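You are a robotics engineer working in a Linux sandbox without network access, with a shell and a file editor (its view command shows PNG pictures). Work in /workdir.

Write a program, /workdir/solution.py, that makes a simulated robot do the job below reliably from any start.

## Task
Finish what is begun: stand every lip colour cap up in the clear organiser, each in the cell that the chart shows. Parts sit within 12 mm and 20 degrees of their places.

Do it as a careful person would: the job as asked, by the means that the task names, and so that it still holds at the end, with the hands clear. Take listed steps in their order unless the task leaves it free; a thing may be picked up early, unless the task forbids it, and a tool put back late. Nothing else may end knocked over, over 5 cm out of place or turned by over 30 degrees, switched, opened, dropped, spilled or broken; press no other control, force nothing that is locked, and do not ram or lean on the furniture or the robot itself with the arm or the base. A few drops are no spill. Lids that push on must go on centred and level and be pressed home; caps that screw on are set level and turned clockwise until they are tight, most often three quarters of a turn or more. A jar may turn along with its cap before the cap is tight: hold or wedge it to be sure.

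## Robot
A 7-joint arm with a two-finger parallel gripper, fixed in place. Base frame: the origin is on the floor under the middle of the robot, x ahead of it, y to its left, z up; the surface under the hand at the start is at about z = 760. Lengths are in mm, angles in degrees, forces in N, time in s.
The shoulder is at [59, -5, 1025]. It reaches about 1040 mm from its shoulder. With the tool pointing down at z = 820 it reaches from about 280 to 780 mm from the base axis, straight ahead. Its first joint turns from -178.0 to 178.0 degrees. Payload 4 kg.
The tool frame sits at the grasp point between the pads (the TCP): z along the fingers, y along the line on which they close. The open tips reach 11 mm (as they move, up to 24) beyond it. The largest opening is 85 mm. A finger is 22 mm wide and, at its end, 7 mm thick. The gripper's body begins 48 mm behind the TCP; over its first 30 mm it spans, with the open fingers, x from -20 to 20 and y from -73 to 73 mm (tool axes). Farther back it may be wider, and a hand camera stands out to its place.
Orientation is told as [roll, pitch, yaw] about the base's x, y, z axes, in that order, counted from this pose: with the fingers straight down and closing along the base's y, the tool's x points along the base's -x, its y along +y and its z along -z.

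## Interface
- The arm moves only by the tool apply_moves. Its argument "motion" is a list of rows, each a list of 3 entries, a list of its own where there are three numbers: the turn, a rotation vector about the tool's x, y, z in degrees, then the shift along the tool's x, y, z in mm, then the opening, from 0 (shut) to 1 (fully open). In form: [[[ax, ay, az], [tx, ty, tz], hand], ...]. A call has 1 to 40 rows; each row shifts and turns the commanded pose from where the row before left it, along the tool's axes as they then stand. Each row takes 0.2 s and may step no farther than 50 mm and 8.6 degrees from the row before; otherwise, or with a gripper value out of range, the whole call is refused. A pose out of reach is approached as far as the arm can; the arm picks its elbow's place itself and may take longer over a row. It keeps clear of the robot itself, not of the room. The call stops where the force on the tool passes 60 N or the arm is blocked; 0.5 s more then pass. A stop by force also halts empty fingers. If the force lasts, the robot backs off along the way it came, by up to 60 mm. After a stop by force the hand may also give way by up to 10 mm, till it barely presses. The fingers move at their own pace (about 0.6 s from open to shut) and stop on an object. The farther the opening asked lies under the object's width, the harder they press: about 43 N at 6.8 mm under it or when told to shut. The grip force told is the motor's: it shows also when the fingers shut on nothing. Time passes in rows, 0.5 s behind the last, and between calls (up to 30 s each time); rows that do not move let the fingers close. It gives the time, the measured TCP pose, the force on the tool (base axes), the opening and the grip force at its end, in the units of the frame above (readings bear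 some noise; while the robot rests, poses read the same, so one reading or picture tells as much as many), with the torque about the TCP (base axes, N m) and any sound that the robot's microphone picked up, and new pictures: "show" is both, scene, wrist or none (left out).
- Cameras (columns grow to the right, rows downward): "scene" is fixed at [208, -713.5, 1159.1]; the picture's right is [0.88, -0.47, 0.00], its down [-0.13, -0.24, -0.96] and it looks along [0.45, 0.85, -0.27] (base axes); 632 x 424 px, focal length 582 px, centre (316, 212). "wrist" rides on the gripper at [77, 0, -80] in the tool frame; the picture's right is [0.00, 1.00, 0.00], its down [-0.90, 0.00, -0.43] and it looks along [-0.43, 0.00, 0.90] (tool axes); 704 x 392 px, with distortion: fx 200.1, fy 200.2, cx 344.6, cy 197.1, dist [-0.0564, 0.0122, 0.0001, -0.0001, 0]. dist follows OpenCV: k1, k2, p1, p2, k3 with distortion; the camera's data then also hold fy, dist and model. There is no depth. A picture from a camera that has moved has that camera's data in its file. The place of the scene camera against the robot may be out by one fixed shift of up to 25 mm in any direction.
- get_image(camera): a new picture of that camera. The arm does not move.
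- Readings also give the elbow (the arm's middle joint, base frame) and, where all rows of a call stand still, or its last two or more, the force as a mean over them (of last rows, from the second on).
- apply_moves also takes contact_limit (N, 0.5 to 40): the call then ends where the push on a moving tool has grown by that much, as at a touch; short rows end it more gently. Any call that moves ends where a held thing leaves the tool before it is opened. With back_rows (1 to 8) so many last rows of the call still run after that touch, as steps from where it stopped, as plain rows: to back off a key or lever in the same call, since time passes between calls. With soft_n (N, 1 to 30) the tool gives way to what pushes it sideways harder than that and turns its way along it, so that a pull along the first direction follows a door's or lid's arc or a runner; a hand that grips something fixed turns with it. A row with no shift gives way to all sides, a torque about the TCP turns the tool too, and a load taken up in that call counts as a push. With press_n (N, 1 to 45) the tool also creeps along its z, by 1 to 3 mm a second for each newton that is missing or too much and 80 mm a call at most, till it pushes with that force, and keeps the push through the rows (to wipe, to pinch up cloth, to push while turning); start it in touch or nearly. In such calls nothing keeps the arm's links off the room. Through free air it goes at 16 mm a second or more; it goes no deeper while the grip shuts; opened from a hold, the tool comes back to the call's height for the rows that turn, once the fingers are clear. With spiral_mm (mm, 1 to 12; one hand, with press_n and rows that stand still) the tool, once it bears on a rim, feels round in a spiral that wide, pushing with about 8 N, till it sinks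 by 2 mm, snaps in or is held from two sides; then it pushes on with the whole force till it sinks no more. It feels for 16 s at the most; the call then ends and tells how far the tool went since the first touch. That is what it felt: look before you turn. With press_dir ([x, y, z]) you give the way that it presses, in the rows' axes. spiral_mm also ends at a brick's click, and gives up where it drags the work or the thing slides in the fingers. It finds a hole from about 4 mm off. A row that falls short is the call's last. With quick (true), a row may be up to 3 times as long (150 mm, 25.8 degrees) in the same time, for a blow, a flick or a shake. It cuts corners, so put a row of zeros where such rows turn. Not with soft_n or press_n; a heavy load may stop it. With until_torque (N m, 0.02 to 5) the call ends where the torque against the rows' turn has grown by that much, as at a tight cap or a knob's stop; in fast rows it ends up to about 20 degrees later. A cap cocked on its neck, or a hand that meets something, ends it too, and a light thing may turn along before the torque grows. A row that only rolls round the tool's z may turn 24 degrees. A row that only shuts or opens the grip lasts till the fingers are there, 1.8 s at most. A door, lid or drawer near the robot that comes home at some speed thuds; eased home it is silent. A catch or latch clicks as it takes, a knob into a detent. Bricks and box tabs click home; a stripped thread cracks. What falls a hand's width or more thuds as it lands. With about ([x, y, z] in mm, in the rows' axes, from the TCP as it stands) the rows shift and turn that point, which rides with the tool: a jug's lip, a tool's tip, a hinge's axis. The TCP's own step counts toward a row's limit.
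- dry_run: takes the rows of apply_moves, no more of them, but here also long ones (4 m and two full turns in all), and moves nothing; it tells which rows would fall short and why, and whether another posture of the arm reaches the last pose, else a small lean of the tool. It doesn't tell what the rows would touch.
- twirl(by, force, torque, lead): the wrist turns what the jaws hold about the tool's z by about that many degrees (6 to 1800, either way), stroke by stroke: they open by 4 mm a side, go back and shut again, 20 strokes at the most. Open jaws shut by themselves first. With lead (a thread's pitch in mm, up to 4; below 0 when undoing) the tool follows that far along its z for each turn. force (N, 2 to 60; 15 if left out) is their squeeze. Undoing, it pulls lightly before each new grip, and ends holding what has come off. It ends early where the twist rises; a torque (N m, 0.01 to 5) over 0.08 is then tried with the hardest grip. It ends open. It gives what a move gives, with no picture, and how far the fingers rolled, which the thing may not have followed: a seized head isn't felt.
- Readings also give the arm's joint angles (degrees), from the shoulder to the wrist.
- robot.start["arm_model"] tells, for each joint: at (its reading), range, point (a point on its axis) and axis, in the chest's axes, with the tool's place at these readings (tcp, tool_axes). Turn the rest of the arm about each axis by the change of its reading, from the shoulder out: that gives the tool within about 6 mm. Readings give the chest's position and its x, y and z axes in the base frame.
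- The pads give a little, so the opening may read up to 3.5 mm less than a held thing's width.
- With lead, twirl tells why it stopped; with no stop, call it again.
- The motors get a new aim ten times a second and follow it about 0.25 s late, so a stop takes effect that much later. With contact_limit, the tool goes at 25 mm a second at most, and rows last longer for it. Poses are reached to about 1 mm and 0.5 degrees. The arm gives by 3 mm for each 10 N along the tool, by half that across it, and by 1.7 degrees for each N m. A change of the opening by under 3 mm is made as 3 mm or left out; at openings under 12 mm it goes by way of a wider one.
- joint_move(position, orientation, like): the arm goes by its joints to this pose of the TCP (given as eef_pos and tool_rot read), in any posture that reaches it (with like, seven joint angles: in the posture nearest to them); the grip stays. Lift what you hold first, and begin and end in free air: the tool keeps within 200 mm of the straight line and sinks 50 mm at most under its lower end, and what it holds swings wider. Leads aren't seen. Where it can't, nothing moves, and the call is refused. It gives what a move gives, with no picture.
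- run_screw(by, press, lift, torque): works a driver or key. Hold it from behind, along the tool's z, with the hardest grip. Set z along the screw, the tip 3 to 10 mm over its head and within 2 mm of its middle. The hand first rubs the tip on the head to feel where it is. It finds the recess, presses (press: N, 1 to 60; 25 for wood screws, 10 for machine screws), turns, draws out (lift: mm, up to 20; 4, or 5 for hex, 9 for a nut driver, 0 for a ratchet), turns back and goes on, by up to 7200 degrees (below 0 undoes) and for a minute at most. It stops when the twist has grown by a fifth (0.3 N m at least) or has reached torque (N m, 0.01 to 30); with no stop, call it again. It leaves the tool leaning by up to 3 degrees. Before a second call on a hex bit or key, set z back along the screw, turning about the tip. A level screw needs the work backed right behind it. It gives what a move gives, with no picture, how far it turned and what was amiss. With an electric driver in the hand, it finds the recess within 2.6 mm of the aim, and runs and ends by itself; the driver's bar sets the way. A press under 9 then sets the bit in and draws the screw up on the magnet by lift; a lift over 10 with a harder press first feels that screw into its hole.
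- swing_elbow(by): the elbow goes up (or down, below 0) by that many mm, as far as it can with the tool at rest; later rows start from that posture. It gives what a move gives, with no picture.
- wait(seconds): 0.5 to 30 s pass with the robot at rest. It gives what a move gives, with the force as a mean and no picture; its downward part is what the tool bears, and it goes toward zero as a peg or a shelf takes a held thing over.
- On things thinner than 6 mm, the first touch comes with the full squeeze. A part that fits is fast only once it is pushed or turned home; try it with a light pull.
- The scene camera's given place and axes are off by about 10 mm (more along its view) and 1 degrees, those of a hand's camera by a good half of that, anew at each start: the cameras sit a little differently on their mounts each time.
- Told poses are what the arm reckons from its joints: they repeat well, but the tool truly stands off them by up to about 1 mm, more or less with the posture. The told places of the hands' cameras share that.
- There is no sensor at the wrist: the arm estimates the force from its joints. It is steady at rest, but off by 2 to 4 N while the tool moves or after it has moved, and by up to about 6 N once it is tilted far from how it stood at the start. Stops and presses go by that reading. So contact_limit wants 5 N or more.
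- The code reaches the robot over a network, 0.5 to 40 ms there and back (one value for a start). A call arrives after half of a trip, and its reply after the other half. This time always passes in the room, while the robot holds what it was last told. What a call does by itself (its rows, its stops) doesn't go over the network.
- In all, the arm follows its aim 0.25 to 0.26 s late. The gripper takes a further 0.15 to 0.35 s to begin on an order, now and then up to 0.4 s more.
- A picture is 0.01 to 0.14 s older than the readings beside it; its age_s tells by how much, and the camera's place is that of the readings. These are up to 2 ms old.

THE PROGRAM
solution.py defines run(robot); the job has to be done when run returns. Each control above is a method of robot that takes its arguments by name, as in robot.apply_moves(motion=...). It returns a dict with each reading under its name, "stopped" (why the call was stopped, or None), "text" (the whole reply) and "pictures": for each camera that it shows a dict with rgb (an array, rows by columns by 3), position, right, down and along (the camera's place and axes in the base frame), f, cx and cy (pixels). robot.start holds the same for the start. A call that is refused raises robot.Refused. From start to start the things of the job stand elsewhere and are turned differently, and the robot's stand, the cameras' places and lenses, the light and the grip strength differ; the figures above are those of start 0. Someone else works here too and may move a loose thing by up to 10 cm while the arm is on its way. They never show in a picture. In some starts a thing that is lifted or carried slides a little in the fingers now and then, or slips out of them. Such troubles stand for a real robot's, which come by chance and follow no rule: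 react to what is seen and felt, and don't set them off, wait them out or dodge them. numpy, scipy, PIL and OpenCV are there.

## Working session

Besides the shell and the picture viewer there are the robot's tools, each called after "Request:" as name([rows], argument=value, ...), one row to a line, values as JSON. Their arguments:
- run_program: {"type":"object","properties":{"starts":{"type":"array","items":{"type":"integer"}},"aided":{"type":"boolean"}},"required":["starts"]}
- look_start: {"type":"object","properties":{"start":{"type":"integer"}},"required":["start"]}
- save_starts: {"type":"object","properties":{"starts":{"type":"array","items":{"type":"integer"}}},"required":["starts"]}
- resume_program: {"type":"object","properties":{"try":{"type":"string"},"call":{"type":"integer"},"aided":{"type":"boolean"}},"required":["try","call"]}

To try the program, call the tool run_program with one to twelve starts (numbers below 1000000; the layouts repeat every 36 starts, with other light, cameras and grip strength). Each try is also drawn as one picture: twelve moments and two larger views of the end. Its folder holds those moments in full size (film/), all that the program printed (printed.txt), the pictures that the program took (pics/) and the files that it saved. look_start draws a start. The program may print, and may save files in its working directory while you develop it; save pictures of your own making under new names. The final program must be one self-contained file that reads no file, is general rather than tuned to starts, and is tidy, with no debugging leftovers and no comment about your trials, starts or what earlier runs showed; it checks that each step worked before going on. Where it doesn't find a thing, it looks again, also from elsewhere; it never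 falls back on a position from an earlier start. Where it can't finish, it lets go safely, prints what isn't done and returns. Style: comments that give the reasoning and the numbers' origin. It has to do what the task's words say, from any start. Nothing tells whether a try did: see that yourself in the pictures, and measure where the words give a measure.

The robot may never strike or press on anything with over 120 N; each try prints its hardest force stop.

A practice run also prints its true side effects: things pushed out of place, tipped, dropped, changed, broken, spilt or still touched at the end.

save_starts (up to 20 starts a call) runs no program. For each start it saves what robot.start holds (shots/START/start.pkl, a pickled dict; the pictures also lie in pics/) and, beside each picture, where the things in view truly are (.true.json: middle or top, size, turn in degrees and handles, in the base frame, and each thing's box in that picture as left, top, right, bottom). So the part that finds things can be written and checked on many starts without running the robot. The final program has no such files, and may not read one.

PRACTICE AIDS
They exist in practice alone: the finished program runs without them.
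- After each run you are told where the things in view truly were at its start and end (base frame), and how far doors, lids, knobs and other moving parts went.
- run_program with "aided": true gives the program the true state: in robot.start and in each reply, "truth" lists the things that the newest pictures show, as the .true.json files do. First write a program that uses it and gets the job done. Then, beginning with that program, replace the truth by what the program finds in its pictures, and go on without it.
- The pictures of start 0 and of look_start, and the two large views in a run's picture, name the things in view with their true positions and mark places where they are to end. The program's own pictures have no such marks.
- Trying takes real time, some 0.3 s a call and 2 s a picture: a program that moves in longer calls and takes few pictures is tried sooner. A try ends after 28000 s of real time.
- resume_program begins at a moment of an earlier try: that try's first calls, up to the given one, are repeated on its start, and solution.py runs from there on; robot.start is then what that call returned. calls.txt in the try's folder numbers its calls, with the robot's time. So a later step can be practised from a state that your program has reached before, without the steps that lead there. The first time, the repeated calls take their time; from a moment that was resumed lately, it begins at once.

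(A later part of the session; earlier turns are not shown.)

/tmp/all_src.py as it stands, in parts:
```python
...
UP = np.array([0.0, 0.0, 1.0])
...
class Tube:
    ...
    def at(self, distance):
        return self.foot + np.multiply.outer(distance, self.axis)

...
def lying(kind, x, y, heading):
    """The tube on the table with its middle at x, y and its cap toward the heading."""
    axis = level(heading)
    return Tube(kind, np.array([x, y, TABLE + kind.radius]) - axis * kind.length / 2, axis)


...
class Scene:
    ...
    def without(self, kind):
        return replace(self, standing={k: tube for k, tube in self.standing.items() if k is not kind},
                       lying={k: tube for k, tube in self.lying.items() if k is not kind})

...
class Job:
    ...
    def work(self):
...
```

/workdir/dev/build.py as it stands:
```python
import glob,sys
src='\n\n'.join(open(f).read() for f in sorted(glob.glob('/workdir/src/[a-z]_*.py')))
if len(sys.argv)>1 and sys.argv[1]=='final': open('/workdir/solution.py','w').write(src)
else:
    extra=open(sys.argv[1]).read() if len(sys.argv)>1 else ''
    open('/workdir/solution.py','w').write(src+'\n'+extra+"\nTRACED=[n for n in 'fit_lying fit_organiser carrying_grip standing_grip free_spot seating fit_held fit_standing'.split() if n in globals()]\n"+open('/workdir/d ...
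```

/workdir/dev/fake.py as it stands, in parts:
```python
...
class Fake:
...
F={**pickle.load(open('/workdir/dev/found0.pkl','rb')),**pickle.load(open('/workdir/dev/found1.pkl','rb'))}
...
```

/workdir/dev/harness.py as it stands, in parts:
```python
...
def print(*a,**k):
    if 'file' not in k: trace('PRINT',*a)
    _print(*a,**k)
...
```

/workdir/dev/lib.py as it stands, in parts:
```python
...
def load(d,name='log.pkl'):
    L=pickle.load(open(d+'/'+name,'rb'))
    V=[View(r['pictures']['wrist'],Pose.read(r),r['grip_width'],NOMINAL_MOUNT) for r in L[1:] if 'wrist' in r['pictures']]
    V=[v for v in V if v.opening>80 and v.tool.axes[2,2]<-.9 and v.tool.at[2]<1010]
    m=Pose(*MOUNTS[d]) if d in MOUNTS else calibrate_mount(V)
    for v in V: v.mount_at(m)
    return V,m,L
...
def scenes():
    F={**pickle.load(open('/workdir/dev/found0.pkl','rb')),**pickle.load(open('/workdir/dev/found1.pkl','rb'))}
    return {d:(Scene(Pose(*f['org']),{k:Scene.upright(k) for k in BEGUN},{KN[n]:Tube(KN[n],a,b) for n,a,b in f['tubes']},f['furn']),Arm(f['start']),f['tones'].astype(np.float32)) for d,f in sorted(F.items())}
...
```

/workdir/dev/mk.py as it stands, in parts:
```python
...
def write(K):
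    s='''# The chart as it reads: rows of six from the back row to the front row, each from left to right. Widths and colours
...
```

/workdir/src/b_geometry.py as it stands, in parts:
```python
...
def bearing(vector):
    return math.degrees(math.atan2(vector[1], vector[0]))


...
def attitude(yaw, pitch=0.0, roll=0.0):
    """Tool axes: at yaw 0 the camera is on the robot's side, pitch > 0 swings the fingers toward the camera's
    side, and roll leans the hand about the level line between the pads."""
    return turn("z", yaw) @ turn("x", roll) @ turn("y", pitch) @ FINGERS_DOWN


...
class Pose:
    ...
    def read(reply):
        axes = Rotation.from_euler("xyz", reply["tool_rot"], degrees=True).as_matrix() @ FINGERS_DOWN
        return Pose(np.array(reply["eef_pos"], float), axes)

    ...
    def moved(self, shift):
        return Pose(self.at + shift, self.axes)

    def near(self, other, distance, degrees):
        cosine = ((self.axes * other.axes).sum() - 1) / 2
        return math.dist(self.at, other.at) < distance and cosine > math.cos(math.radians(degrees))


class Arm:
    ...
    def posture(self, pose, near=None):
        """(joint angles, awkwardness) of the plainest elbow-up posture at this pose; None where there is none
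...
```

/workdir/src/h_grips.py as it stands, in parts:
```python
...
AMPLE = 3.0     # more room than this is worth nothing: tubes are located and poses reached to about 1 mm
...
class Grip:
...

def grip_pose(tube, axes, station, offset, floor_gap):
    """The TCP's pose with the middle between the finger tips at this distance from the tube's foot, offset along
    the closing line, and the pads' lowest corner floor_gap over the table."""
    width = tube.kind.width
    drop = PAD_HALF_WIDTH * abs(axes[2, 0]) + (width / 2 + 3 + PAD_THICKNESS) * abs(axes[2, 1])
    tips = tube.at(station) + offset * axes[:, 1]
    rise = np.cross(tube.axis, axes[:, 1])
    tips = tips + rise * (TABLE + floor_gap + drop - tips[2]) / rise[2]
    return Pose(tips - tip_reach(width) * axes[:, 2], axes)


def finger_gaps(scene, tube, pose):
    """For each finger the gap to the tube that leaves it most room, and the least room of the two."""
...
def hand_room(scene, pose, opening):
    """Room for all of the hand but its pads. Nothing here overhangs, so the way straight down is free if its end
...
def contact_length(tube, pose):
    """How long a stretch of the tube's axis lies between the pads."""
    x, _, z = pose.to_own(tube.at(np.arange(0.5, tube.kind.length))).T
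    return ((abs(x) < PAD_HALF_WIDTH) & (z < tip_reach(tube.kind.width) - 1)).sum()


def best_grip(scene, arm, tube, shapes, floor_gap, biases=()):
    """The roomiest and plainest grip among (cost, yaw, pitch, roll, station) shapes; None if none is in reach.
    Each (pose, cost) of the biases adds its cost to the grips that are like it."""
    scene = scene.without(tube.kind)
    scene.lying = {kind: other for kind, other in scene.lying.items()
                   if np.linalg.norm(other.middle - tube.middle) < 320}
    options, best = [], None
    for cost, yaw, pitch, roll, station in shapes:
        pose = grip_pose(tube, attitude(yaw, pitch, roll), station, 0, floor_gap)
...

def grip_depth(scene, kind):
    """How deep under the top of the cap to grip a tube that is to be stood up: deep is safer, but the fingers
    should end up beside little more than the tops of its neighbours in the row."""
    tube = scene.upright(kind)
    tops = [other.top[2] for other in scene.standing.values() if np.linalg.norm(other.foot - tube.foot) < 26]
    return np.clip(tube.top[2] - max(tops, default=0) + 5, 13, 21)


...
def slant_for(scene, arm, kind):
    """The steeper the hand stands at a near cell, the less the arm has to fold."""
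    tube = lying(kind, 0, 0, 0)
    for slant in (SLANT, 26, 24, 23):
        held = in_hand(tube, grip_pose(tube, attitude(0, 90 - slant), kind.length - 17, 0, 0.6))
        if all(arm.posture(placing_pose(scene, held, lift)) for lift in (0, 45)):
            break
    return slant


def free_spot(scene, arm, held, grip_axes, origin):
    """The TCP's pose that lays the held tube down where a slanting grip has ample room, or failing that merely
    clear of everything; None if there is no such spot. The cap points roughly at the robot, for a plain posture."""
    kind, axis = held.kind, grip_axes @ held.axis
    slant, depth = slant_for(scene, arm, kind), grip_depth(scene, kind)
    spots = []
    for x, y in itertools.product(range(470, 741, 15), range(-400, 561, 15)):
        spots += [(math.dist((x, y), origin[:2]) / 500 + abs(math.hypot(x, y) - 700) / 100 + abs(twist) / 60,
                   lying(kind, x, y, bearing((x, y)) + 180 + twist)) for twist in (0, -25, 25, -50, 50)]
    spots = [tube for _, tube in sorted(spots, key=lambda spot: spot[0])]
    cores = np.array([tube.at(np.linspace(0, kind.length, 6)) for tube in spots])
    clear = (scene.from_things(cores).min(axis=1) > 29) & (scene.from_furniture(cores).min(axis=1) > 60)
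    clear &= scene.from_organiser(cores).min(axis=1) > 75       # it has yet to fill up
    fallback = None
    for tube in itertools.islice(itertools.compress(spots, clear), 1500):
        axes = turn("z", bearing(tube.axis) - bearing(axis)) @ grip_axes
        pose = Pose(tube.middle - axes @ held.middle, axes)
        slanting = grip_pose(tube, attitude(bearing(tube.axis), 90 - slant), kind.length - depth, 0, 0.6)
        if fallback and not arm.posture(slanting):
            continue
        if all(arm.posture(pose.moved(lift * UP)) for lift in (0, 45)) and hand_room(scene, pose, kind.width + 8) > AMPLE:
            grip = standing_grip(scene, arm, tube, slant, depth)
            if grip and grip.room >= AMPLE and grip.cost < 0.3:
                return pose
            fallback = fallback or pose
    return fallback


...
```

```bash
cd /workdir; cat /tmp/bash_jobs.1000/9086bf797e04/stdout /tmp/bash_jobs.1000/9086bf797e04/stderr| cut -c1-300; kill -- -$(cat /tmp/bash_jobs.1000/9086bf797e04/pid); cat > /tmp/f.py <<'E'
import sys; sys.argv=['x']
exec(open('/workdir/dev/fake.py').read())
def w(n):
    f=globals()[n]
    def g(*a,**k):
        t=time.time(); r=f(*a,**k)
        if time.time()-t>2 or n=='free_spot': print('  ',n,'%.1f'%(time.time()-t),getattr(r,'at',None),getattr(r,'cost',None),getattr(r,'room',None),flush=True)
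        return r
    globals()[n]=g
w('free_spot'); w('carrying_grip')
_a=Job.advance
def adv(s,k): print(k.name,end='; ',flush=True); _a(s,k)
Job.advance=adv
for d,(S,arm,t) in scenes().items():
    if d.endswith('start13'):
        R=Fake(arm,F[d]['start']); J=Job(R); R.job=J; J.scene=S; J.work(); break
E
OMP_NUM_THREADS=1 timeout 200 python /tmp/f.py | cut -c1-150 | tail -40
```

```text
Not done: []
005_start19 169s calls 551 sim 1042 24 [] squar:6.5/1.5 short:0.5/0.0 long,:0.5/0.0 slim :0.5/0.0 long,:0.5/0.0 dark :0.5/-0.5 mauve:0.5/0.0 red s:0.5/0.0 cream:0.5/0.0 coral:0.5/0.0 flowe:0.5/-1.4 all p:0.5/0.5 red, :3.5/1.0 pale :0.5/0.0 black:17/0.0 peach:0.5/0.0 lilac:15.5/0.0 squar:14/0.0 brown
square beige;    free_spot 5.7 [725.    35.   785.09] None None
square beige;    free_spot 5.3 [725.    35.   785.09] None None
square beige;    free_spot 5.6 [725.    35.   785.09] None None
square beige;    free_spot 5.5 [725.    35.   785.09] None None
square beige;    free_spot 5.5 [725.    35.   785.09] None None
square beige;    free_spot 5.5 [725.    35.   785.09] None None
square beige;    free_spot 5.4 [725.    35.   785.09] None None
square beige;    free_spot 5.3 [725.    35.   785.09] None None
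square beige;    free_spot 5.7 [725.    35.   785.09] None None
square beige;    free_spot 5.7 [725.    35.   785.09] None None
square beige;    free_spot 5.6 [725.    35.   785.09] None None
square beige;    free_spot 5.7 [725.    35.   785.09] None None
square beige;    free_spot 5.7 [725.    35.   785.09] None None
square beige;    free_spot 5.5 [725.    35.   785.09] None None
short, black cap;    free_spot 0.2 [620.   335.   785.03] None None
short, black cap;    free_spot 0.2 [579.67 373.35 785.05] None None
short, black cap; long, black cap;    free_spot 0.2 [553.61 356.56 785.05] None None
long, black cap; slim white, crusted;    free_spot 5.7 [628.91 405.06 786.86] None None
slim white, crusted; long, all pink;    free_spot 5.4 [ 650.   -160.    785.05] None None
long, all pink; dark red, grey cap; mauve, pink cap;    free_spot 6.5 [600.23 324.32 786.85] None None
mauve, pink cap; red stripes;    free_spot 0.2 [ 671.02 -165.17  785.03] None None
red stripes;    free_spot 0.2 [632.45 365.88 785.01] None None
red stripes;    free_spot 0.2 [542.07 372.38 787.48] None None
red stripes;    free_spot 0.2 [695.   -70.   785.01] None None
red stripes; cream, crusted; coral and pink;    free_spot 4.7 [610.97 244.39 786.86] None None
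coral and pink;    free_spot 0.2 [635.   305.   785.05] None None
coral and pink; flowers on the cap;    free_spot 5.0 [631.3  252.52 785.09] None None
flowers on the cap;    free_spot 5.0 [631.3  252.52 785.09] None None
flowers on the cap;    free_spot 4.9 [631.3  252.52 785.09] None None
flowers on the cap; 
```

```bash
cd /workdir; python - <<'E'
s=open('src/h_grips.py').read()
a=s.index('def best_grip'); b=s.index('def grip_depth')
s=s[:a]+'''def best_grip(scene, arm, tube, options):
    """The roomiest and plainest grip among (cost, pose) options, each centred on the tube; None if none is in
    reach."""
    scene, best = scene.without(tube.kind), None
    scene.lying = {kind: other for kind, other in scene.lying.items() if math.dist(other.middle, tube.middle) < 320}
    for cost, pose in sorted(options, key=lambda option: option[0]):
        if best and cost >= best.cost:
            break
        (left, right), room = finger_gaps(scene, tube, pose)
        if best and cost + AMPLE - room >= best.cost:
            continue
        pose, opening = pose.moved((left - right) / 2 * pose.axes[:, 1] * [1, 1, 0]), tube.kind.width + left + right
        postures = [arm.posture(pose.moved(lift * UP)) for lift in (0, 45)]
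        if None in postures:
            continue
        room = min(room, hand_room(scene, pose, opening), AMPLE)
        cost += AMPLE - room + 0.2 * max(awkwardness for _, awkwardness in postures)
        if not best or cost < best.cost:
            best = Grip(pose, opening, room, cost)
    return best


def carrying_grip(scene, arm, tube, biases=()):
    """A grip from above, anywhere along the tube, to move it to a free spot. Each (pose, cost) of the biases adds
    its cost to the grips that are like it."""
    half, options = tube.kind.length / 2, []
    for along, flip, pitch, roll in itertools.product(np.linspace(-half, half, 15), (0, 180),
                                                      (0, -12, 12, -25, 25, -36, 36),
                                                      (0,) if tube.kind.square else (0, -10, 10)):
        pose = grip_pose(tube, attitude(bearing(tube.axis) + flip, pitch, roll), half + along, floor_gap=1.2)
        contact = contact_length(tube, pose)
        if contact >= 8:
            cost = 0.6 * (along / half) ** 2 + 0.012 * abs(pitch) + 0.06 * abs(roll) + 0.15 * max(0, 16 - contact)
            options.append((cost + sum(extra for other, extra in biases if pose.near(other, 12, 16)), pose))
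    return best_grip(scene, arm, tube, options)


def slanting_pose(tube, slant, depth):
    """The pose of a low grip from behind the cap, with the tips' middle this deep under the top of the cap."""
    return grip_pose(tube, attitude(bearing(tube.axis), 90 - slant), tube.kind.length - depth, floor_gap=0.6)


def standing_grip(scene, arm, tube, slant, depth):
    return best_grip(scene, arm, tube, [(0, slanting_pose(tube, slant, depth))])


'''+s[b:]
def sub(a,b):
    global s; assert s.count(a)==1,a; s=s.replace(a,b)
sub('def grip_pose(tube, axes, station, offset, floor_gap):','def grip_pose(tube, axes, station, floor_gap):')
sub('''at this distance from the tube's foot, offset along
    the closing line, and the pads' lowest corner floor_gap over the table.''','''at this distance from the tube's foot, and the
    pads' lowest corner floor_gap over the table.''')
sub('tips = tube.at(station) + offset * axes[:, 1]','tips = tube.at(station)')
sub('grip_pose(tube, attitude(0, 90 - slant), kind.length - 17, 0, 0.6)','slanting_pose(tube, slant, 17)')
sub('''        slanting = grip_pose(tube, attitude(bearing(tube.axis), 90 - slant), kind.length - depth, 0, 0.6)
        if fallback and not arm.posture(slanting):''','''        if fallback and not arm.posture(slanting_pose(tube, slant, depth)):''')
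open('src/h_grips.py','w').write(s)
E
OMP_NUM_THREADS=1 timeout 300 python /tmp/f.py | cut -c1-100 | awk '{print}' | tail -50 | grep -v "free_spot 0\.[0-5]"
```

```text
brown, gold cap; Not done: []
```

```bash
cd /workdir; python dev/build.py
```

```text
(no output)
```

Request:
run_program(starts=[13,19,100,101,102,103,104,105], aided=true)

```text
start 13: the program crashed; ended at 9724 s after 4456 calls; force stops 0; side effects: none; picture: runs/015_start13/film.png
truly, at the start (base frame, mm): clear lipstick organiser middle [478.0, 102.0, 791.0], turned -94.0 degrees; black lipstick middle [568.0, 135.0, 770.0], turned -166.0 degrees; pale pink lemon-print lip gloss middle [611.0, 59.0, 769.0], turned 76.0 degrees; lilac-cap lip gloss middle [619.0, -67.0, 769.0], turned 22.0 degrees; peach lemon-print lip gloss middle [787.0, -50.0, 769.0], turned -97.0 degrees; square pink lipstick middle [671.0, -107.0, 771.0], turned -98.0 degrees; gold-cap lip gloss middle [759.0, -145.0, 768.0], turned -80.0 degrees; crusted cream lip oil middle [683.0, 281.0, 768.0], turned 81.0 degrees; silver-cap lip gloss middle [638.0, -18.0, 768.0], turned 24.0 degrees; purple lip cream middle [578.0, -55.0, 768.0], turned -14.0 degrees; coral and pink lip tint middle [620.0, 115.0, 768.0], turned -161.0 degrees; flower-cap lip gloss middle [606.0, 101.0, 767.0], turned 15.0 degrees; red-striped lip tint middle [631.0, -46.0, 769.0], turned 23.0 degrees; crusted white lip tint middle [687.0, 262.0, 766.0], turned 82.0 degrees; clear pink lip gloss middle [758.0, -7.0, 768.0], turned -86.0 degrees; short pink black-cap lip gloss middle [672.0, 224.0, 768.0], turned 83.0 degrees
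truly, at the end (base frame, mm): clear lipstick organiser middle [487.0, 92.0, 791.0], turned -91.0 degrees; black lipstick middle [565.0, 139.0, 770.0], turned -167.0 degrees; pale pink lemon-print lip gloss middle [446.0, 103.0, 809.0], turned -121.0 degrees; lilac-cap lip gloss middle [616.0, 357.0, 769.0], turned 120.0 degrees; peach lemon-print lip gloss middle [787.0, -50.0, 769.0], turned -97.0 degrees; square pink lipstick middle [671.0, -107.0, 771.0], turned -98.0 degrees; gold-cap lip gloss middle [759.0, -145.0, 768.0], turned -80.0 degrees; crusted cream lip oil middle [474.0, 152.0, 796.0], turned -68.0 degrees; silver-cap lip gloss middle [453.0, 126.0, 795.0], turned -113.0 degrees; purple lip cream middle [473.0, 100.0, 808.0], turned -142.0 degrees; coral and pink lip tint middle [644.0, 309.0, 768.0], turned -64.0 degrees; flower-cap lip gloss middle [467.0, 60.0, 802.0], turned 179.0 degrees; crusted white lip tint middle [499.0, 160.0, 813.0], turned -46.0 degrees; clear pink lip gloss middle [496.0, 136.0, 823.0], turned -91.0 degrees; frosted-cap lip tint middle [492.0, 60.0, 824.0], turned -34.0 degrees; pink-cap lip gloss middle [500.0, 38.0, 825.0], turned -103.0 degrees
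r is not in sight.
Looking again: the organiser is not in sight.
Looking again: the organiser is not in sight.
Looking again: the organiser is not in sight.
Looking again: the organiser is not in sight.
Looking again: the organiser is not in sight.
Looking again: the organiser is not in sight.
Looking again: the organiser is not in sight.
Looking again: the organiser is not in sight.
Looking again: the organiser is not in sight.
Looking again: the organiser is not in sight.
Looking again: the organiser is not in sight.
Looking again: the organiser is not in sight.
Looking again: the organiser is not in sight.
Looking again: the organiser is not in sight.
Looking again: the organiser is not in sight.
Looking again: the organiser is not in sight.
Looking again: the organiser is not in sight.
Looking again: the organiser is not in sight.
Looking again: the organiser is not in sight.
Looking again: the organiser is not in sight.
Looking again: the organiser is not in sight.
Looking again: the organiser is not in sight.
Looking again: the organiser is not in sight.
Looking again: the organiser is not in sight.
Looking again: the organiser is not in sight.
Looking again: the organiser is not in sight.
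Looking again: the organiser is not in sight.
Looking again: the organiser is not in sight.
Looking again: the organiser is not in sight.
Looking again: the organiser is not in sight.
Looking again: the organiser is not in sight.
Looking again: the organiser is not in sight.
Looking again: the organiser is not in sight.
Looking again: the organiser is not in sight.
Looking again: the organiser is not in sight.
Looking again: the organiser is not in sight.
Looking again: the organiser is not in sight.
Looking again: the organiser is not in sight.
Traceback (most recent call last):
  File "solution.py", line 1443, in run
    try: _run(_Proxy(robot))
         ~~~~^^^^^^^^^^^^^^^
  File "solution.py", line 1388, in run
    Job(robot).work()
    ~~~~~~~~~~~~~~~^^
  File "solution.py", line 1383, in work
    self.survey()
    ~~~~~~~~~~~^^
  File "solution.py", line 1430, in g
    try: r=f(*a,**k)
           ~^^^^^^^^
  File "solution.py", line 1224, in survey
    raise Mishap("the organiser is not in sight")
<run_path>.Mishap: the organiser is not in sight

start 19: the simulator could not run this start; take another

start 100: the program crashed; ended at 8174 s after 3744 calls; force stops 0; side effects: none; picture: runs/015_start100/film.png
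truly, at the start (base frame, mm): clear lipstick organiser middle [697.0, -86.0, 791.0], turned -91.0 degrees; black lipstick middle [503.0, -89.0, 770.0], turned -145.0 degrees; pale pink lemon-print lip gloss middle [611.0, -91.0, 769.0], turned 76.0 degrees; lilac-cap lip gloss middle [619.0, -217.0, 769.0], turned 22.0 degrees; peach lemon-print lip gloss middle [698.0, -241.0, 769.0], turned -97.0 degrees; square pink lipstick middle [723.0, -286.0, 771.0], turned -78.0 degrees; gold-cap lip gloss middle [597.0, -308.0, 768.0], turned -81.0 degrees; crusted cream lip oil middle [683.0, 131.0, 768.0], turned 81.0 degrees; silver-cap lip gloss middle [638.0, -168.0, 768.0], turned 24.0 degrees; purple lip cream middle [581.0, -173.0, 768.0], turned -13.0 degrees; coral and pink lip tint middle [620.0, -35.0, 768.0], turned -161.0 degrees; flower-cap lip gloss middle [572.0, -26.0, 767.0], turned 19.0 degrees; red-striped lip tint middle [631.0, -196.0, 769.0], turned 24.0 degrees; crusted white lip tint middle [687.0, 112.0, 766.0], turned 82.0 degrees; clear pink lip gloss middle [709.0, -194.0, 768.0], turned -96.0 degrees; short pink black-cap lip gloss middle [672.0, 74.0, 768.0], turned 83.0 degrees
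truly, at the end (base frame, mm): clear lipstick organiser middle [697.0, -31.0, 791.0], turned -74.0 degrees; black lipstick middle [645.0, 17.0, 776.0], turned -91.0 degrees; pale pink lemon-print lip gloss middle [651.0, -7.0, 786.0], turned -74.0 degrees; lilac-cap lip gloss middle [659.0, -31.0, 788.0], turned -73.0 degrees; peach lemon-print lip gloss middle [665.0, -54.0, 788.0], turned -95.0 degrees; square pink lipstick middle [672.0, -79.0, 776.0], turned -74.0 degrees; gold-cap lip gloss middle [500.0, -182.0, 768.0], turned -61.0 degrees; crusted cream lip oil middle [670.0, 24.0, 796.0], turned -73.0 degrees; silver-cap lip gloss middle [676.0, 3.0, 803.0], turned -99.0 degrees; purple lip cream middle [684.0, -19.0, 808.0], turned -95.0 degrees; flower-cap lip gloss middle [689.0, -67.0, 804.0], turned -75.0 degrees; red-striped lip tint middle [701.0, -97.0, 789.0], turned 178.0 degrees; crusted white lip tint middle [690.0, 37.0, 813.0], turned -85.0 degrees; clear pink lip gloss middle [701.0, 15.0, 823.0], turned -83.0 degrees; long red black-cap lip gloss middle [707.0, -37.0, 814.0], turned -27.0 degrees; frosted-cap lip tint middle [712.0, -61.0, 824.0], turned -36.0 degrees
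r is not in sight.
Looking again: the organiser is not in sight.
Looking again: the organiser is not in sight.
Looking again: the organiser is not in sight.
Looking again: the organiser is not in sight.
Looking again: the organiser is not in sight.
Looking again: the organiser is not in sight.
Looking again: the organiser is not in sight.
Looking again: the organiser is not in sight.
Looking again: the organiser is not in sight.
Looking again: the organiser is not in sight.
Looking again: the organiser is not in sight.
Looking again: the organiser is not in sight.
Looking again: the organiser is not in sight.
Looking again: the organiser is not in sight.
Looking again: the organiser is not in sight.
Looking again: the organiser is not in sight.
Looking again: the organiser is not in sight.
Looking again: the organiser is not in sight.
Looking again: the organiser is not in sight.
Looking again: the organiser is not in sight.
Looking again: the organiser is not in sight.
Looking again: the organiser is not in sight.
Looking again: the organiser is not in sight.
Looking again: the organiser is not in sight.
Looking again: the organiser is not in sight.
Looking again: the organiser is not in sight.
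Looking again: the organiser is not in sight.
Looking again: the organiser is not in sight.
Looking again: the organiser is not in sight.
Looking again: the organiser is not in sight.
Looking again: the organiser is not in sight.
Looking again: the organiser is not in sight.
Looking again: the organiser is not in sight.
Looking again: the organiser is not in sight.
Looking again: the organiser is not in sight.
Looking again: the organiser is not in sight.
Looking again: the organiser is not in sight.
Looking again: the organiser is not in sight.
Traceback (most recent call last):
  File "solution.py", line 1443, in run
    try: _run(_Proxy(robot))
         ~~~~^^^^^^^^^^^^^^^
  File "solution.py", line 1388, in run
    Job(robot).work()
    ~~~~~~~~~~~~~~~^^
  File "solution.py", line 1383, in work
    self.survey()
    ~~~~~~~~~~~^^
  File "solution.py", line 1430, in g
    try: r=f(*a,**k)
           ~^^^^^^^^
  File "solution.py", line 1224, in survey
    raise Mishap("the organiser is not in sight")
<run_path>.Mishap: the organiser is not in sight

start 101: the program crashed; ended at 2612 s after 1147 calls; force stops 0; side effects: lip goldcap/cap was dropped, not set down; picture: runs/015_start101/film.png
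truly, at the start (base frame, mm): clear lipstick organiser middle [697.0, -36.0, 791.0], turned -91.0 degrees; black lipstick middle [519.0, 22.0, 770.0], turned -176.0 degrees; pale pink lemon-print lip gloss middle [611.0, -41.0, 769.0], turned 76.0 degrees; lilac-cap lip gloss middle [619.0, -167.0, 769.0], turned 22.0 degrees; peach lemon-print lip gloss middle [698.0, -191.0, 769.0], turned -97.0 degrees; square pink lipstick middle [671.0, -207.0, 771.0], turned -98.0 degrees; gold-cap lip gloss middle [739.0, -258.0, 768.0], turned -93.0 degrees; crusted cream lip oil middle [683.0, 181.0, 768.0], turned 81.0 degrees; silver-cap lip gloss middle [638.0, -118.0, 768.0], turned 24.0 degrees; purple lip cream middle [523.0, -127.0, 768.0], turned -43.0 degrees; coral and pink lip tint middle [620.0, 15.0, 768.0], turned -161.0 degrees; flower-cap lip gloss middle [606.0, 1.0, 767.0], turned 15.0 degrees; red-striped lip tint middle [631.0, -146.0, 769.0], turned 24.0 degrees; crusted white lip tint middle [687.0, 162.0, 766.0], turned 82.0 degrees; clear pink lip gloss middle [709.0, -144.0, 768.0], turned -96.0 degrees; short pink black-cap lip gloss middle [672.0, 124.0, 768.0], turned 83.0 degrees
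truly, at the end (base frame, mm): clear lipstick organiser middle [698.0, -36.0, 791.0], turned -92.0 degrees; black lipstick middle [664.0, 26.0, 776.0], turned -110.0 degrees; pale pink lemon-print lip gloss middle [662.0, 2.0, 786.0], turned -94.0 degrees; lilac-cap lip gloss middle [662.0, -24.0, 788.0], turned -89.0 degrees; peach lemon-print lip gloss middle [660.0, -48.0, 788.0], turned -95.0 degrees; square pink lipstick middle [659.0, -73.0, 776.0], turned -92.0 degrees; gold-cap lip gloss middle [570.0, -34.0, 768.0], turned -91.0 degrees; crusted cream lip oil middle [687.0, 26.0, 796.0], turned 54.0 degrees; silver-cap lip gloss middle [686.0, 5.0, 803.0], turned -82.0 degrees; purple lip cream middle [686.0, -23.0, 808.0], turned -130.0 degrees; coral and pink lip tint middle [685.0, -47.0, 807.0], turned -112.0 degrees; flower-cap lip gloss middle [680.0, -68.0, 803.0], turned -70.0 degrees; red-striped lip tint middle [683.0, -99.0, 789.0], turned -85.0 degrees; crusted white lip tint middle [712.0, 25.0, 813.0], turned 25.0 degrees; clear pink lip gloss middle [712.0, 2.0, 823.0], turned -91.0 degrees; short pink black-cap lip gloss middle [711.0, -23.0, 806.0], turned -84.0 degrees
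the organiser is no longer where it was.
Looking again: the organiser is no longer where it was.
Looking again: the organiser is not in sight.
Looking again: the organiser is not in sight.
Looking again: the organiser is no longer where it was.
Looking again: the organiser is not in sight.
Looking again: the organiser is not in sight.
Looking again: the organiser is not in sight.
Looking again: the organiser is not in sight.
Looking again: the organiser is not in sight.
Looking again: the organiser is no longer where it was.
Looking again: the organiser is not in sight.
Looking again: the organiser is not in sight.
Looking again: the organiser is not in sight.
Looking again: the organiser is not in sight.
Looking again: the organiser is not in sight.
Looking again: the organiser is not in sight.
Looking again: the organiser is not in sight.
Looking again: the organiser is not in sight.
Looking again: the organiser is not in sight.
Looking again: the organiser is not in sight.
Looking again: the organiser is not in sight.
Looking again: the organiser is not in sight.
Looking again: the organiser is no longer where it was.
Looking again: the organiser is not in sight.
Looking again: the organiser is no longer where it was.
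Looking again: the organiser is not in sight.
Looking again: the organiser is not in sight.
Looking again: the organiser is no longer where it was.
Looking again: the organiser is not in sight.
Looking again: the organiser is not in sight.
Looking again: the organiser is not in sight.
Looking again: the organiser is no longer where it was.
Looking again: the organiser is not in sight.
Looking again: the organiser is not in sight.
Looking again: the organiser is not in sight.
Looking again: the organiser is not in sight.
Traceback (most recent call last):
  File "solution.py", line 1443, in run
    try: _run(_Proxy(robot))
         ~~~~^^^^^^^^^^^^^^^
  File "solution.py", line 1388, in run
    Job(robot).work()
    ~~~~~~~~~~~~~~~^^
  File "solution.py", line 1383, in work
    self.survey()
    ~~~~~~~~~~~^^
  File "solution.py", line 1430, in g
    try: r=f(*a,**k)
           ~^^^^^^^^
  File "solution.py", line 1224, in survey
    raise Mishap("the organiser is not in sight")
<run_path>.Mishap: the organiser is not in sight

start 102: the simulator could not run this start; take another

start 103: the simulator could not run this start; take another

start 104: the program did not end by itself; ended at 9060 s after 4016 calls; force stops 0; side effects: lip medal/cap was dropped, not set down; lip white/cap was dropped, not set down; picture: runs/015_start104/film.png
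truly, at the start (base frame, mm): clear lipstick organiser middle [697.0, 64.0, 791.0], turned -91.0 degrees; black lipstick middle [527.0, 122.0, 770.0], turned -177.0 degrees; pale pink lemon-print lip gloss middle [611.0, 59.0, 769.0], turned 76.0 degrees; lilac-cap lip gloss middle [619.0, -67.0, 769.0], turned 22.0 degrees; peach lemon-print lip gloss middle [699.0, -91.0, 769.0], turned -97.0 degrees; square pink lipstick middle [615.0, -133.0, 771.0], turned -113.0 degrees; gold-cap lip gloss middle [732.0, -154.0, 768.0], turned -97.0 degrees; crusted cream lip oil middle [683.0, 281.0, 768.0], turned 81.0 degrees; silver-cap lip gloss middle [638.0, -18.0, 768.0], turned 24.0 degrees; purple lip cream middle [545.0, -51.0, 768.0], turned -7.0 degrees; coral and pink lip tint middle [620.0, 115.0, 768.0], turned -161.0 degrees; flower-cap lip gloss middle [606.0, 101.0, 767.0], turned 15.0 degrees; red-striped lip tint middle [631.0, -46.0, 769.0], turned 24.0 degrees; crusted white lip tint middle [687.0, 262.0, 766.0], turned 82.0 degrees; clear pink lip gloss middle [709.0, -44.0, 768.0], turned -96.0 degrees; short pink black-cap lip gloss middle [672.0, 224.0, 768.0], turned 83.0 degrees
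truly, at the end (base frame, mm): clear lipstick organiser middle [786.0, 113.0, 842.0], turned -153.0 degrees; black lipstick middle [527.0, 122.0, 770.0], turned -177.0 degrees; pale pink lemon-print lip gloss middle [611.0, 59.0, 769.0], turned 76.0 degrees; lilac-cap lip gloss middle [604.0, -74.0, 769.0], turned -156.0 degrees; peach lemon-print lip gloss middle [682.0, -137.0, 769.0], turned -100.0 degrees; square pink lipstick middle [615.0, -134.0, 771.0], turned -115.0 degrees; gold-cap lip gloss middle [730.0, -184.0, 768.0], turned 86.0 degrees; crusted cream lip oil middle [683.0, 282.0, 768.0], turned 82.0 degrees; silver-cap lip gloss middle [624.0, -25.0, 768.0], turned -150.0 degrees; purple lip cream middle [545.0, -51.0, 768.0], turned -7.0 degrees; coral and pink lip tint middle [620.0, 115.0, 768.0], turned -161.0 degrees; flower-cap lip gloss middle [606.0, 101.0, 767.0], turned 15.0 degrees; red-striped lip tint middle [618.0, -53.0, 769.0], turned -151.0 degrees; crusted white lip tint middle [645.0, -26.0, 766.0], turned -150.0 degrees; clear pink lip gloss middle [496.0, 168.0, 768.0], turned -103.0 degrees; short pink black-cap lip gloss middle [696.0, 41.0, 768.0], turned -26.0 degrees
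s not in sight.
Looking again: the organiser is not in sight.
Looking again: the organiser is not in sight.
Looking again: the organiser is not in sight.
Looking again: the organiser is not in sight.
Looking again: the organiser is not in sight.
Looking again: the organiser is not in sight.
Looking again: the organiser is not in sight.
Looking again: the organiser is not in sight.
Looking again: the organiser is not in sight.
Looking again: the organiser is not in sight.
Looking again: the organiser is not in sight.
Looking again: the organiser is not in sight.
Looking again: the organiser is not in sight.
Looking again: the organiser is not in sight.
Looking again: the organiser is not in sight.
Looking again: the organiser is not in sight.
Looking again: the organiser is not in sight.
Looking again: the organiser is not in sight.
Looking again: the organiser is not in sight.
Looking again: the organiser is not in sight.
Looking again: the organiser is not in sight.
Looking again: the organiser is not in sight.
Looking again: the organiser is not in sight.
Looking again: the organiser is not in sight.
Looking again: the organiser is not in sight.
Looking again: the organiser is not in sight.
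Looking again: the organiser is not in sight.
Looking again: the organiser is not in sight.
Looking again: the organiser is not in sight.
Looking again: the organiser is not in sight.
Looking again: the organiser is not in sight.
Looking again: the organiser is not in sight.
Looking again: the organiser is not in sight.
Looking again: the organiser is not in sight.
Looking again: the organiser is not in sight.
Looking again: the organiser is not in sight.
Looking again: the organiser is not in sight.
Looking again: the organiser is not in sight.
Looking again: the organiser is not in sight.
Looking again: the organiser is not in sight.
Looking again: the organiser is not in sight.
Looking again: the organiser is not in sight.
Looking again: the organiser is not in sight.
Looking again: the organiser is not in sight.
Looking again: the organiser is not in sight.
Looking again: the organiser is not in sight.
Looking again: the organiser is not in sight.
Looking again: the organiser is not in sight.
Looking again: the organiser is not in sight.
Looking again: the organiser is not in sight.
Looking again: the organiser is not in sight.
Looking again: the organiser is not in sight.
Looking again: the organiser is not in sight.
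Looking again: the organiser is not in sight.

start 105: the program did not end by itself; ended at 3407 s after 1566 calls; force stops 1, the hardest at 75 N; side effects: lip medal/cap is still touched; picture: runs/015_start105/film.png
truly, at the start (base frame, mm): clear lipstick organiser middle [697.0, 14.0, 791.0], turned -91.0 degrees; black lipstick middle [556.0, 107.0, 770.0], turned -157.0 degrees; pale pink lemon-print lip gloss middle [611.0, 9.0, 769.0], turned 76.0 degrees; lilac-cap lip gloss middle [621.0, -140.0, 769.0], turned 16.0 degrees; peach lemon-print lip gloss middle [698.0, -141.0, 769.0], turned -97.0 degrees; square pink lipstick middle [671.0, -157.0, 771.0], turned -98.0 degrees; gold-cap lip gloss middle [705.0, -207.0, 768.0], turned -81.0 degrees; crusted cream lip oil middle [546.0, 228.0, 768.0], turned 119.0 degrees; silver-cap lip gloss middle [638.0, -68.0, 768.0], turned 24.0 degrees; purple lip cream middle [531.0, -72.0, 768.0], turned -35.0 degrees; coral and pink lip tint middle [620.0, 65.0, 768.0], turned -161.0 degrees; flower-cap lip gloss middle [606.0, 51.0, 767.0], turned 15.0 degrees; red-striped lip tint middle [631.0, -96.0, 769.0], turned 24.0 degrees; crusted white lip tint middle [687.0, 212.0, 766.0], turned 82.0 degrees; clear pink lip gloss middle [709.0, -94.0, 768.0], turned -96.0 degrees; short pink black-cap lip gloss middle [672.0, 174.0, 768.0], turned 83.0 degrees
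truly, at the end (base frame, mm): clear lipstick organiser middle [535.0, -164.0, 791.0], turned 39.0 degrees; black lipstick middle [316.0, 26.0, 770.0], turned -159.0 degrees; pale pink lemon-print lip gloss middle [436.0, -199.0, 769.0], turned 95.0 degrees; peach lemon-print lip gloss middle [698.0, -141.0, 769.0], turned -97.0 degrees; square pink lipstick middle [671.0, -157.0, 771.0], turned -98.0 degrees; gold-cap lip gloss middle [705.0, -207.0, 768.0], turned -81.0 degrees; crusted cream lip oil middle [546.0, 228.0, 768.0], turned 119.0 degrees; coral and pink lip tint middle [402.0, -156.0, 768.0], turned -122.0 degrees; flower-cap lip gloss middle [339.0, -212.0, 767.0], turned 53.0 degrees; crusted white lip tint middle [487.0, -195.0, 811.0], turned 38.0 degrees; clear pink lip gloss middle [509.0, 380.0, 936.0], turned -93.0 degrees; short pink black-cap lip gloss middle [516.0, -161.0, 806.0], turned 44.0 degrees; long red black-cap lip gloss middle [540.0, -151.0, 814.0], turned 59.0 degrees; frosted-cap lip tint middle [601.0, 387.0, 769.0], turned 122.0 degrees; pink-cap lip gloss middle [634.0, 327.0, 767.0], turned 117.0 degrees; square silver lip gloss middle [474.0, -175.0, 828.0], turned 44.0 degrees
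s not in sight.
Looking again: the organiser is not in sight.
Looking again: the organiser is not in sight.
Looking again: the organiser is not in sight.
Looking again: the organiser is not in sight.
Looking again: the organiser is not in sight.
Looking again: the organiser is not in sight.
Looking again: the organiser is not in sight.
Looking again: the organiser is not in sight.
Looking again: the organiser is not in sight.
Looking again: the organiser is not in sight.
Looking again: the organiser is not in sight.
Looking again: the organiser is not in sight.
Looking again: the organiser is not in sight.
Looking again: the organiser is not in sight.
Looking again: the organiser is not in sight.
Looking again: the organiser is not in sight.
Looking again: the organiser is not in sight.
Looking again: the organiser is not in sight.
Looking again: the organiser is not in sight.
Looking again: the organiser is not in sight.
Looking again: the organiser is not in sight.
Looking again: the organiser is not in sight.
Looking again: the organiser is not in sight.
Looking again: the organiser is not in sight.
Looking again: the organiser is not in sight.
Looking again: the organiser is not in sight.
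Looking again: the organiser is not in sight.
Looking again: the organiser is not in sight.
Looking again: the organiser is not in sight.
Looking again: the organiser is not in sight.
Looking again: the organiser is not in sight.
Looking again: the organiser is not in sight.
Looking again: the organiser is not in sight.
Looking again: the organiser is not in sight.
Looking again: the organiser is not in sight.
Looking again: the organiser is not in sight.
Looking again: the organiser is not in sight.
Looking again: the organiser is not in sight.
Looking again: the organiser is not in sight.
Looking again: the organiser is not in sight.
Looking again: the organiser is not in sight.
Looking again: the organiser is not in sight.
Looking again: the organiser is not in sight.
Looking again: the organiser is not in sight.
Looking again: the organiser is not in sight.
Looking again: the organiser is not in sight.
Looking again: the organiser is not in sight.
Looking again: the organiser is not in sight.
Looking again: the organiser is not in sight.
Looking again: the organiser is not in sight.
Looking again: the organiser is not in sight.
Looking again: the organiser is not in sight.
Looking again: the organiser is not in sight.
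Looking again: the organiser is not in sight.
```

```bash
cd /workdir; ls -la runs/015_*/ | grep -v "^total\|drwx" | awk '{print $5,$9}' | tr '\n' ' '; df -h . | tail -1; free -g | head -2; for r in runs/015_*; do echo $r; grep -n "PRINT" $r/trace.txt | head -8 | cut -c1-120; done
```

```text
  94888 calls.txt 1457260 film.png 872688153 log.pkl 16855 printed.txt 73988 solution.py 627557 trace.txt     27910 calls.txt 1405664 film.png 208959327 log.pkl 2629 printed.txt 73988 solution.py 217455 trace.txt     7713 printed.txt 73988 solution.py 375278 trace.txt     8505 printed.txt 73988 solution.py 384947 trace.txt     101928 calls.txt 1427873 film.png 19032 printed.txt 73988 solution.py 653062 trace.txt     38752 calls.txt 1463444 film.png 7040 printed.txt 73988 solution.py 256595 trace.txt     113192 calls.txt 1455741 film.png 1165422995 log.pkl 20833 printed.txt 73988 solution.py 749209 trace.txt     3853 printed.txt 73988 solution.py 292365 trace.txt /dev/vda        252G  9.2G   73G  12% /
               total        used        free      shared  buff/cache   available
Mem:               3           0           3           0           0           3
runs/015_start100
192:PRINT Looking again: long, black cap is no longer where it was.
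1141:PRINT Looking again: the organiser is no longer where it was.
1156:PRINT Looking again: the organiser is not in sight.
1169:PRINT Looking again: the organiser is not in sight.
1182:PRINT Looking again: the organiser is not in sight.
1195:PRINT Looking again: the organiser is not in sight.
1208:PRINT Looking again: the organiser is not in sight.
1221:PRINT Looking again: the organiser is not in sight.
runs/015_start101
753:PRINT Looking again: cream, crusted is no longer where it was.
796:PRINT Looking again: coral and pink is no longer where it was.
1298:PRINT Looking again: the organiser is no longer where it was.
1395:PRINT Looking again: the organiser is no longer where it was.
1410:PRINT Looking again: the organiser is not in sight.
1423:PRINT Looking again: the organiser is not in sight.
1463:PRINT Looking again: the organiser is no longer where it was.
1478:PRINT Looking again: the organiser is not in sight.
runs/015_start102
173:PRINT Looking again: short, black cap is no longer where it was.
727:PRINT Looking again: red stripes is no longer where it was.
1330:PRINT Looking again: the organiser is no longer where it was.
1345:PRINT Looking again: the organiser is not in sight.
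1358:PRINT Looking again: the organiser is not in sight.
1371:PRINT Looking again: the organiser is not in sight.
1384:PRINT Looking again: the organiser is not in sight.
1397:PRINT Looking again: the organiser is not in sight.
runs/015_start103
47:PRINT Looking again: square beige slipped out of the fingers.
552:PRINT Looking again: red stripes is no longer where it was.
1203:PRINT Looking again: the organiser is no longer where it was.
1218:PRINT Looking again: the organiser is not in sight.
1231:PRINT Looking again: the organiser is not in sight.
1244:PRINT Looking again: the organiser is not in sight.
1257:PRINT Looking again: the organiser is not in sight.
1270:PRINT Looking again: the organiser is not in sight.
runs/015_start104
427:PRINT Looking again: red, silver cap is no longer where it was.
508:PRINT Looking again: the organiser is no longer where it was.
522:PRINT Looking again: the organiser is not in sight.
536:PRINT Looking again: the organiser is not in sight.
550:PRINT Looking again: the organiser is not in sight.
563:PRINT Looking again: the organiser is not in sight.
577:PRINT Looking again: the organiser is not in sight.
591:PRINT Looking again: the organiser is not in sight.
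runs/015_start105
345:PRINT Looking again: something lies on the free spot.
359:PRINT Looking again: the organiser is not in sight.
372:PRINT Looking again: the organiser is not in sight.
385:PRINT Looking again: the organiser is not in sight.
398:PRINT Looking again: the organiser is not in sight.
411:PRINT Looking again: the organiser is not in sight.
424:PRINT Looking again: the organiser is not in sight.
438:PRINT Looking again: the organiser is not in sight.
runs/015_start13
137:PRINT Looking again: short, black cap is no longer where it was.
778:PRINT Looking again: pale pink, lemon is no longer where it was.
792:PRINT Looking again: the organiser is not in sight.
805:PRINT Looking again: the organiser is not in sight.
832:PRINT Looking again: pale pink, lemon is no longer where it was.
846:PRINT Looking again: the organiser is not in sight.
859:PRINT Looking again: the organiser is not in sight.
883:PRINT Looking again: coral and pink is no longer where it was.
runs/015_start19
224:PRINT Looking again: short, black cap is no longer where it was.
1350:PRINT Looking again: black lipstick slipped out of the fingers.
1667:PRINT Looking again: the organiser is no longer where it was.
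1682:PRINT Looking again: the organiser is not in sight.
1696:PRINT Looking again: the organiser is not in sight.
1709:PRINT Looking again: the organiser is not in sight.
1722:PRINT Looking again: the organiser is not in sight.
1736:PRINT Looking again: the organiser is not in sight.
```

```bash
cd /workdir; for r in runs/015_*; do echo $r $(ls $r/pics 2>/dev/null | wc -l) $(du -sh $r | cut -f1); done; ls runs/015_start104/pics | head -5; ls runs/015_start104/pics | tail -2; cat > /tmp/slim.py <<'E'
import pickle,sys
d,n=sys.argv[1],int(sys.argv[2]); L,E=pickle.load(open(d+'/log.pkl','rb')); print(len(L)); L=L[:n]; E=[e for e in E if e[0]<n]; pickle.dump((L,E),open(d+'/log.pkl','wb'))
E
for r in 13 100 101; do grep -n "PRINT" -B3 runs/015_start$r/trace.txt | grep -o "#[0-9]*" | head -40 | tr '\n' ' '; echo; done
```

```text
runs/015_start100 5188 1.7G
runs/015_start101 922 402M
runs/015_start102 2646 454M
runs/015_start103 2864 519M
runs/015_start104 5890 1.1G
runs/015_start105 2234 475M
runs/015_start13 6360 2.2G
runs/015_start19 1518 279M
000_scene.json
000_scene.png
000_wrist.json
000_wrist.png
003_wrist.json
996_wrist.json
996_wrist.png
#388 #397 #420 #429 #451 #460 #496 #505 #525 #534 #671 #672 #682 #691 #700 #709 #718 #727 #736 #745 #754 #763 #772 #781 #790 #799 #808 #817 #826 #835 #844 #853 #862 #871 #880 #889 #898 #907 #916 #925 
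#592 #593 #604 #613 #622 #631 #640 #649 #658 #667 #676 #685 #694 #703 #712 #721 #730 #739 #748 #757 #766 #775 #784 #793 #802 #811 #820 #829 #838 #847 #856 #865 #874 #883 #892 #901 #910 #919 #928 #937 
#644 #645 #702 #703 #714 #723 #747 #748 #759 #768 #777 #786 #795 #819 #820 #831 #840 #849 #858 #867 #876 #886 #895 #904 #913 #922 #931 #955 #956 #967 #991 #992 #1003 #1012 #1036 #1037 #1048 #1057 #1066 #1090 
```

```bash
cd /workdir; for r in 13 19 100 101 102 103 104 105; do echo "== $r"; grep -h "Job.insert ->\|> Job.advance\|PRINT\|Job.pick -> False\|STOP" runs/015_start$r/trace.txt | awk '/not in sight/{c++; if(c>1) exit} {print}' | sed -E 's/.*> Job.advance (.{9}).*/\1/; s/.*Job.insert -> True.*/[IN]/; s/.*Job.insert -> False.*/[NOT IN]/; s/.*Job.pick -> False.*/(x)/; s/PRINT Looking again: (.*)/<\1>/; s/ *(#[0-9]+).*STOP the force on the tool changed.*/\1c/; s/ *(#[0-9]+).*STOP (.{40}).*/\1 \2/' | uniq -c | sed -E 's/^ *1 //; s/^ *//' | tr '\n' ' '; echo; done
```

```text
== 13
2 square be [IN] 2 short, bl (x) short, bl <short, black cap is no longer where it was.> short, bl (x) short, bl #88 stopped in row 7: the force on the tool  (x) short, bl #96 stopped in row 7: the force on the tool  (x) 2 short, bl [IN] long, bla (x) 2 long, bla [IN] 2 slim whit [IN] 2 long, all [IN] dark red, #241 stopped in row 20: the force on the tool [IN] 2 mauve, pi [IN] 3 red strip #304 stopped in row 7: the force on the tool  (x) red strip (x) 3 red strip [IN] cream, cr [IN] coral and <pale pink, lemon is no longer where it was.> <the organiser is not in sight.> 
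== 19
2 square be [IN] 3 short, bl (x) short, bl (x) short, bl (x) short, bl <short, black cap is no longer where it was.> short, bl (x) short, bl #123 stopped in row 7: the force on the tool  (x) short, bl #128 stopped in row 7: the force on the tool  (x) short, bl (x) 2 short, bl [IN] long, bla (x) long, bla (x) 2 long, bla [IN] slim whit (x) slim whit (x) slim whit (x) slim whit (x) slim whit (x) slim whit (x) slim whit (x) slim whit (x) slim whit (x) slim whit (x) slim whit (x) slim whit (x) slim whit (x) slim whit (x) 2 long, all [IN] dark red, [IN] mauve, pi [IN] 4 red strip [IN] cream, cr (x) 2 cream, cr [IN] 4 coral and [IN] flowers o [IN] 2 all purpl [IN] red, silv [IN] pale pink [IN] black lip #647 the held thing left the tool; the comman <black lipstick slipped out of the fingers.> 2 black lip [IN] 3 peach, le [IN] 2 lilac cap [IN] square pi (x) 2 square pi [IN] 2 brown, go <the organiser is no longer where it was.> <the organiser is not in sight.> 
== 100
2 square be [IN] 3 short, bl (x) short, bl <long, black cap is no longer where it was.> short, bl #104 stopped in row 20: the force on the tool [IN] 2 long, bla [IN] 2 slim whit [IN] 2 long, all [IN] dark red, [IN] mauve, pi [IN] 3 red strip #270 stopped in row 7: the force on the tool  (x) red strip (x) 2 red strip [IN] cream, cr [IN] 2 coral and #365 stopped in row 19: the force on the tool [IN] flowers o [IN] all purpl [IN] 2 red, silv [IN] 2 pale pink [IN] 2 black lip [IN] 2 peach, le [IN] lilac cap [IN] 2 square pi [IN] 2 brown, go <the organiser is no longer where it was.> <the organiser is not in sight.> 
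== 101
2 square be [IN] 3 short, bl #76 stopped in row 2: the held thing left th (x) short, bl (x) short, bl (x) 2 short, bl [IN] long, bla (x) long, bla (x) long, bla (x) long, bla (x) long, bla (x) 2 long, bla [IN] 2 slim whit [IN] 2 long, all [IN] dark red, [IN] mauve, pi [IN] 4 red strip [IN] cream, cr <cream, crusted is no longer where it was.> cream, cr #365 stopped in row 5: the force on the tool  (x) cream, cr <coral and pink is no longer where it was.> 2 cream, cr [IN] 3 coral and [IN] flowers o [IN] 2 all purpl [IN] red, silv [IN] 2 pale pink [IN] black lip [IN] 3 peach, le [IN] 2 lilac cap [IN] square pi <the organiser is no longer where it was.> square pi [IN] 2 brown, go <the organiser is no longer where it was.> <the organiser is not in sight.> 
== 102
2 square be [IN] 3 short, bl #75 stopped in row 2: the held thing left th (x) short, bl <short, black cap is no longer where it was.> short, bl (x) short, bl (x) short, bl (x) short, bl #121 stopped in row 2: the held thing left th (x) 2 short, bl #150 stopped in row 17: the force on the tool [IN] long, bla (x) long, bla (x) long, bla (x) long, bla (x) 2 long, bla [IN] 2 slim whit [IN] 2 long, all [IN] dark red, [IN] mauve, pi [IN] 3 red strip <red stripes is no longer where it was.> red strip (x) 2 red strip #381 stopped in row 19: the force on the tool [IN] cream, cr [IN] 4 coral and [IN] flowers o #471 stopped in row 19: the force on the tool [IN] 2 all purpl #501 stopped in row 18: the force on the tool [IN] red, silv [IN] pale pink #534 stopped in row 19: the force on the tool [IN] 2 black lip [IN] 2 peach, le #594 stopped in row 19: the force on the tool [IN] lilac cap [IN] 2 square pi [IN] 2 brown, go <the organiser is no longer where it was.> <the organiser is not in sight.> 
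== 103
square be #20 stopped in row 3: the held thing left th <square beige slipped out of the fingers.> 2 square be [IN] 3 short, bl #95 stopped in row 7: the force on the tool  (x) short, bl (x) 2 short, bl [IN] long, bla [IN] 2 slim whit [IN] 2 long, all [IN] dark red, [IN] mauve, pi [IN] 3 red strip <red stripes is no longer where it was.> 2 red strip [IN] cream, cr [IN] 3 coral and #368 stopped in row 19: the force on the tool [IN] flowers o [IN] 2 all purpl (x) 6 all purpl [IN] red, silv [IN] pale pink [IN] black lip [IN] 2 peach, le [IN] lilac cap [IN] 2 square pi [IN] 2 brown, go <the organiser is no longer where it was.> <the organiser is not in sight.> 
== 104
2 square be [IN] 3 short, bl #71 stopped in row 7: the force on the tool  (x) short, bl (x) short, bl (x) short, bl (x) short, bl (x) short, bl (x) short, bl #117 stopped in row 7: the force on the tool  (x) short, bl [IN] 2 long, bla [IN] 2 slim whit [IN] long, all <red, silver cap is no longer where it was.> long, all #213 stopped in row 4: the force on the tool  (x) 2 long, all <the organiser is no longer where it was.> <the organiser is not in sight.> 
== 105
2 square be [IN] 3 short, bl (x) 3 short, bl [IN] long, bla [IN] slim whit [IN] long, all #163 stopped in row 6: the force on the tool  #164 stopped in row 3: the force on the tool  <something lies on the free spot.> <the organiser is not in sight.> 
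```

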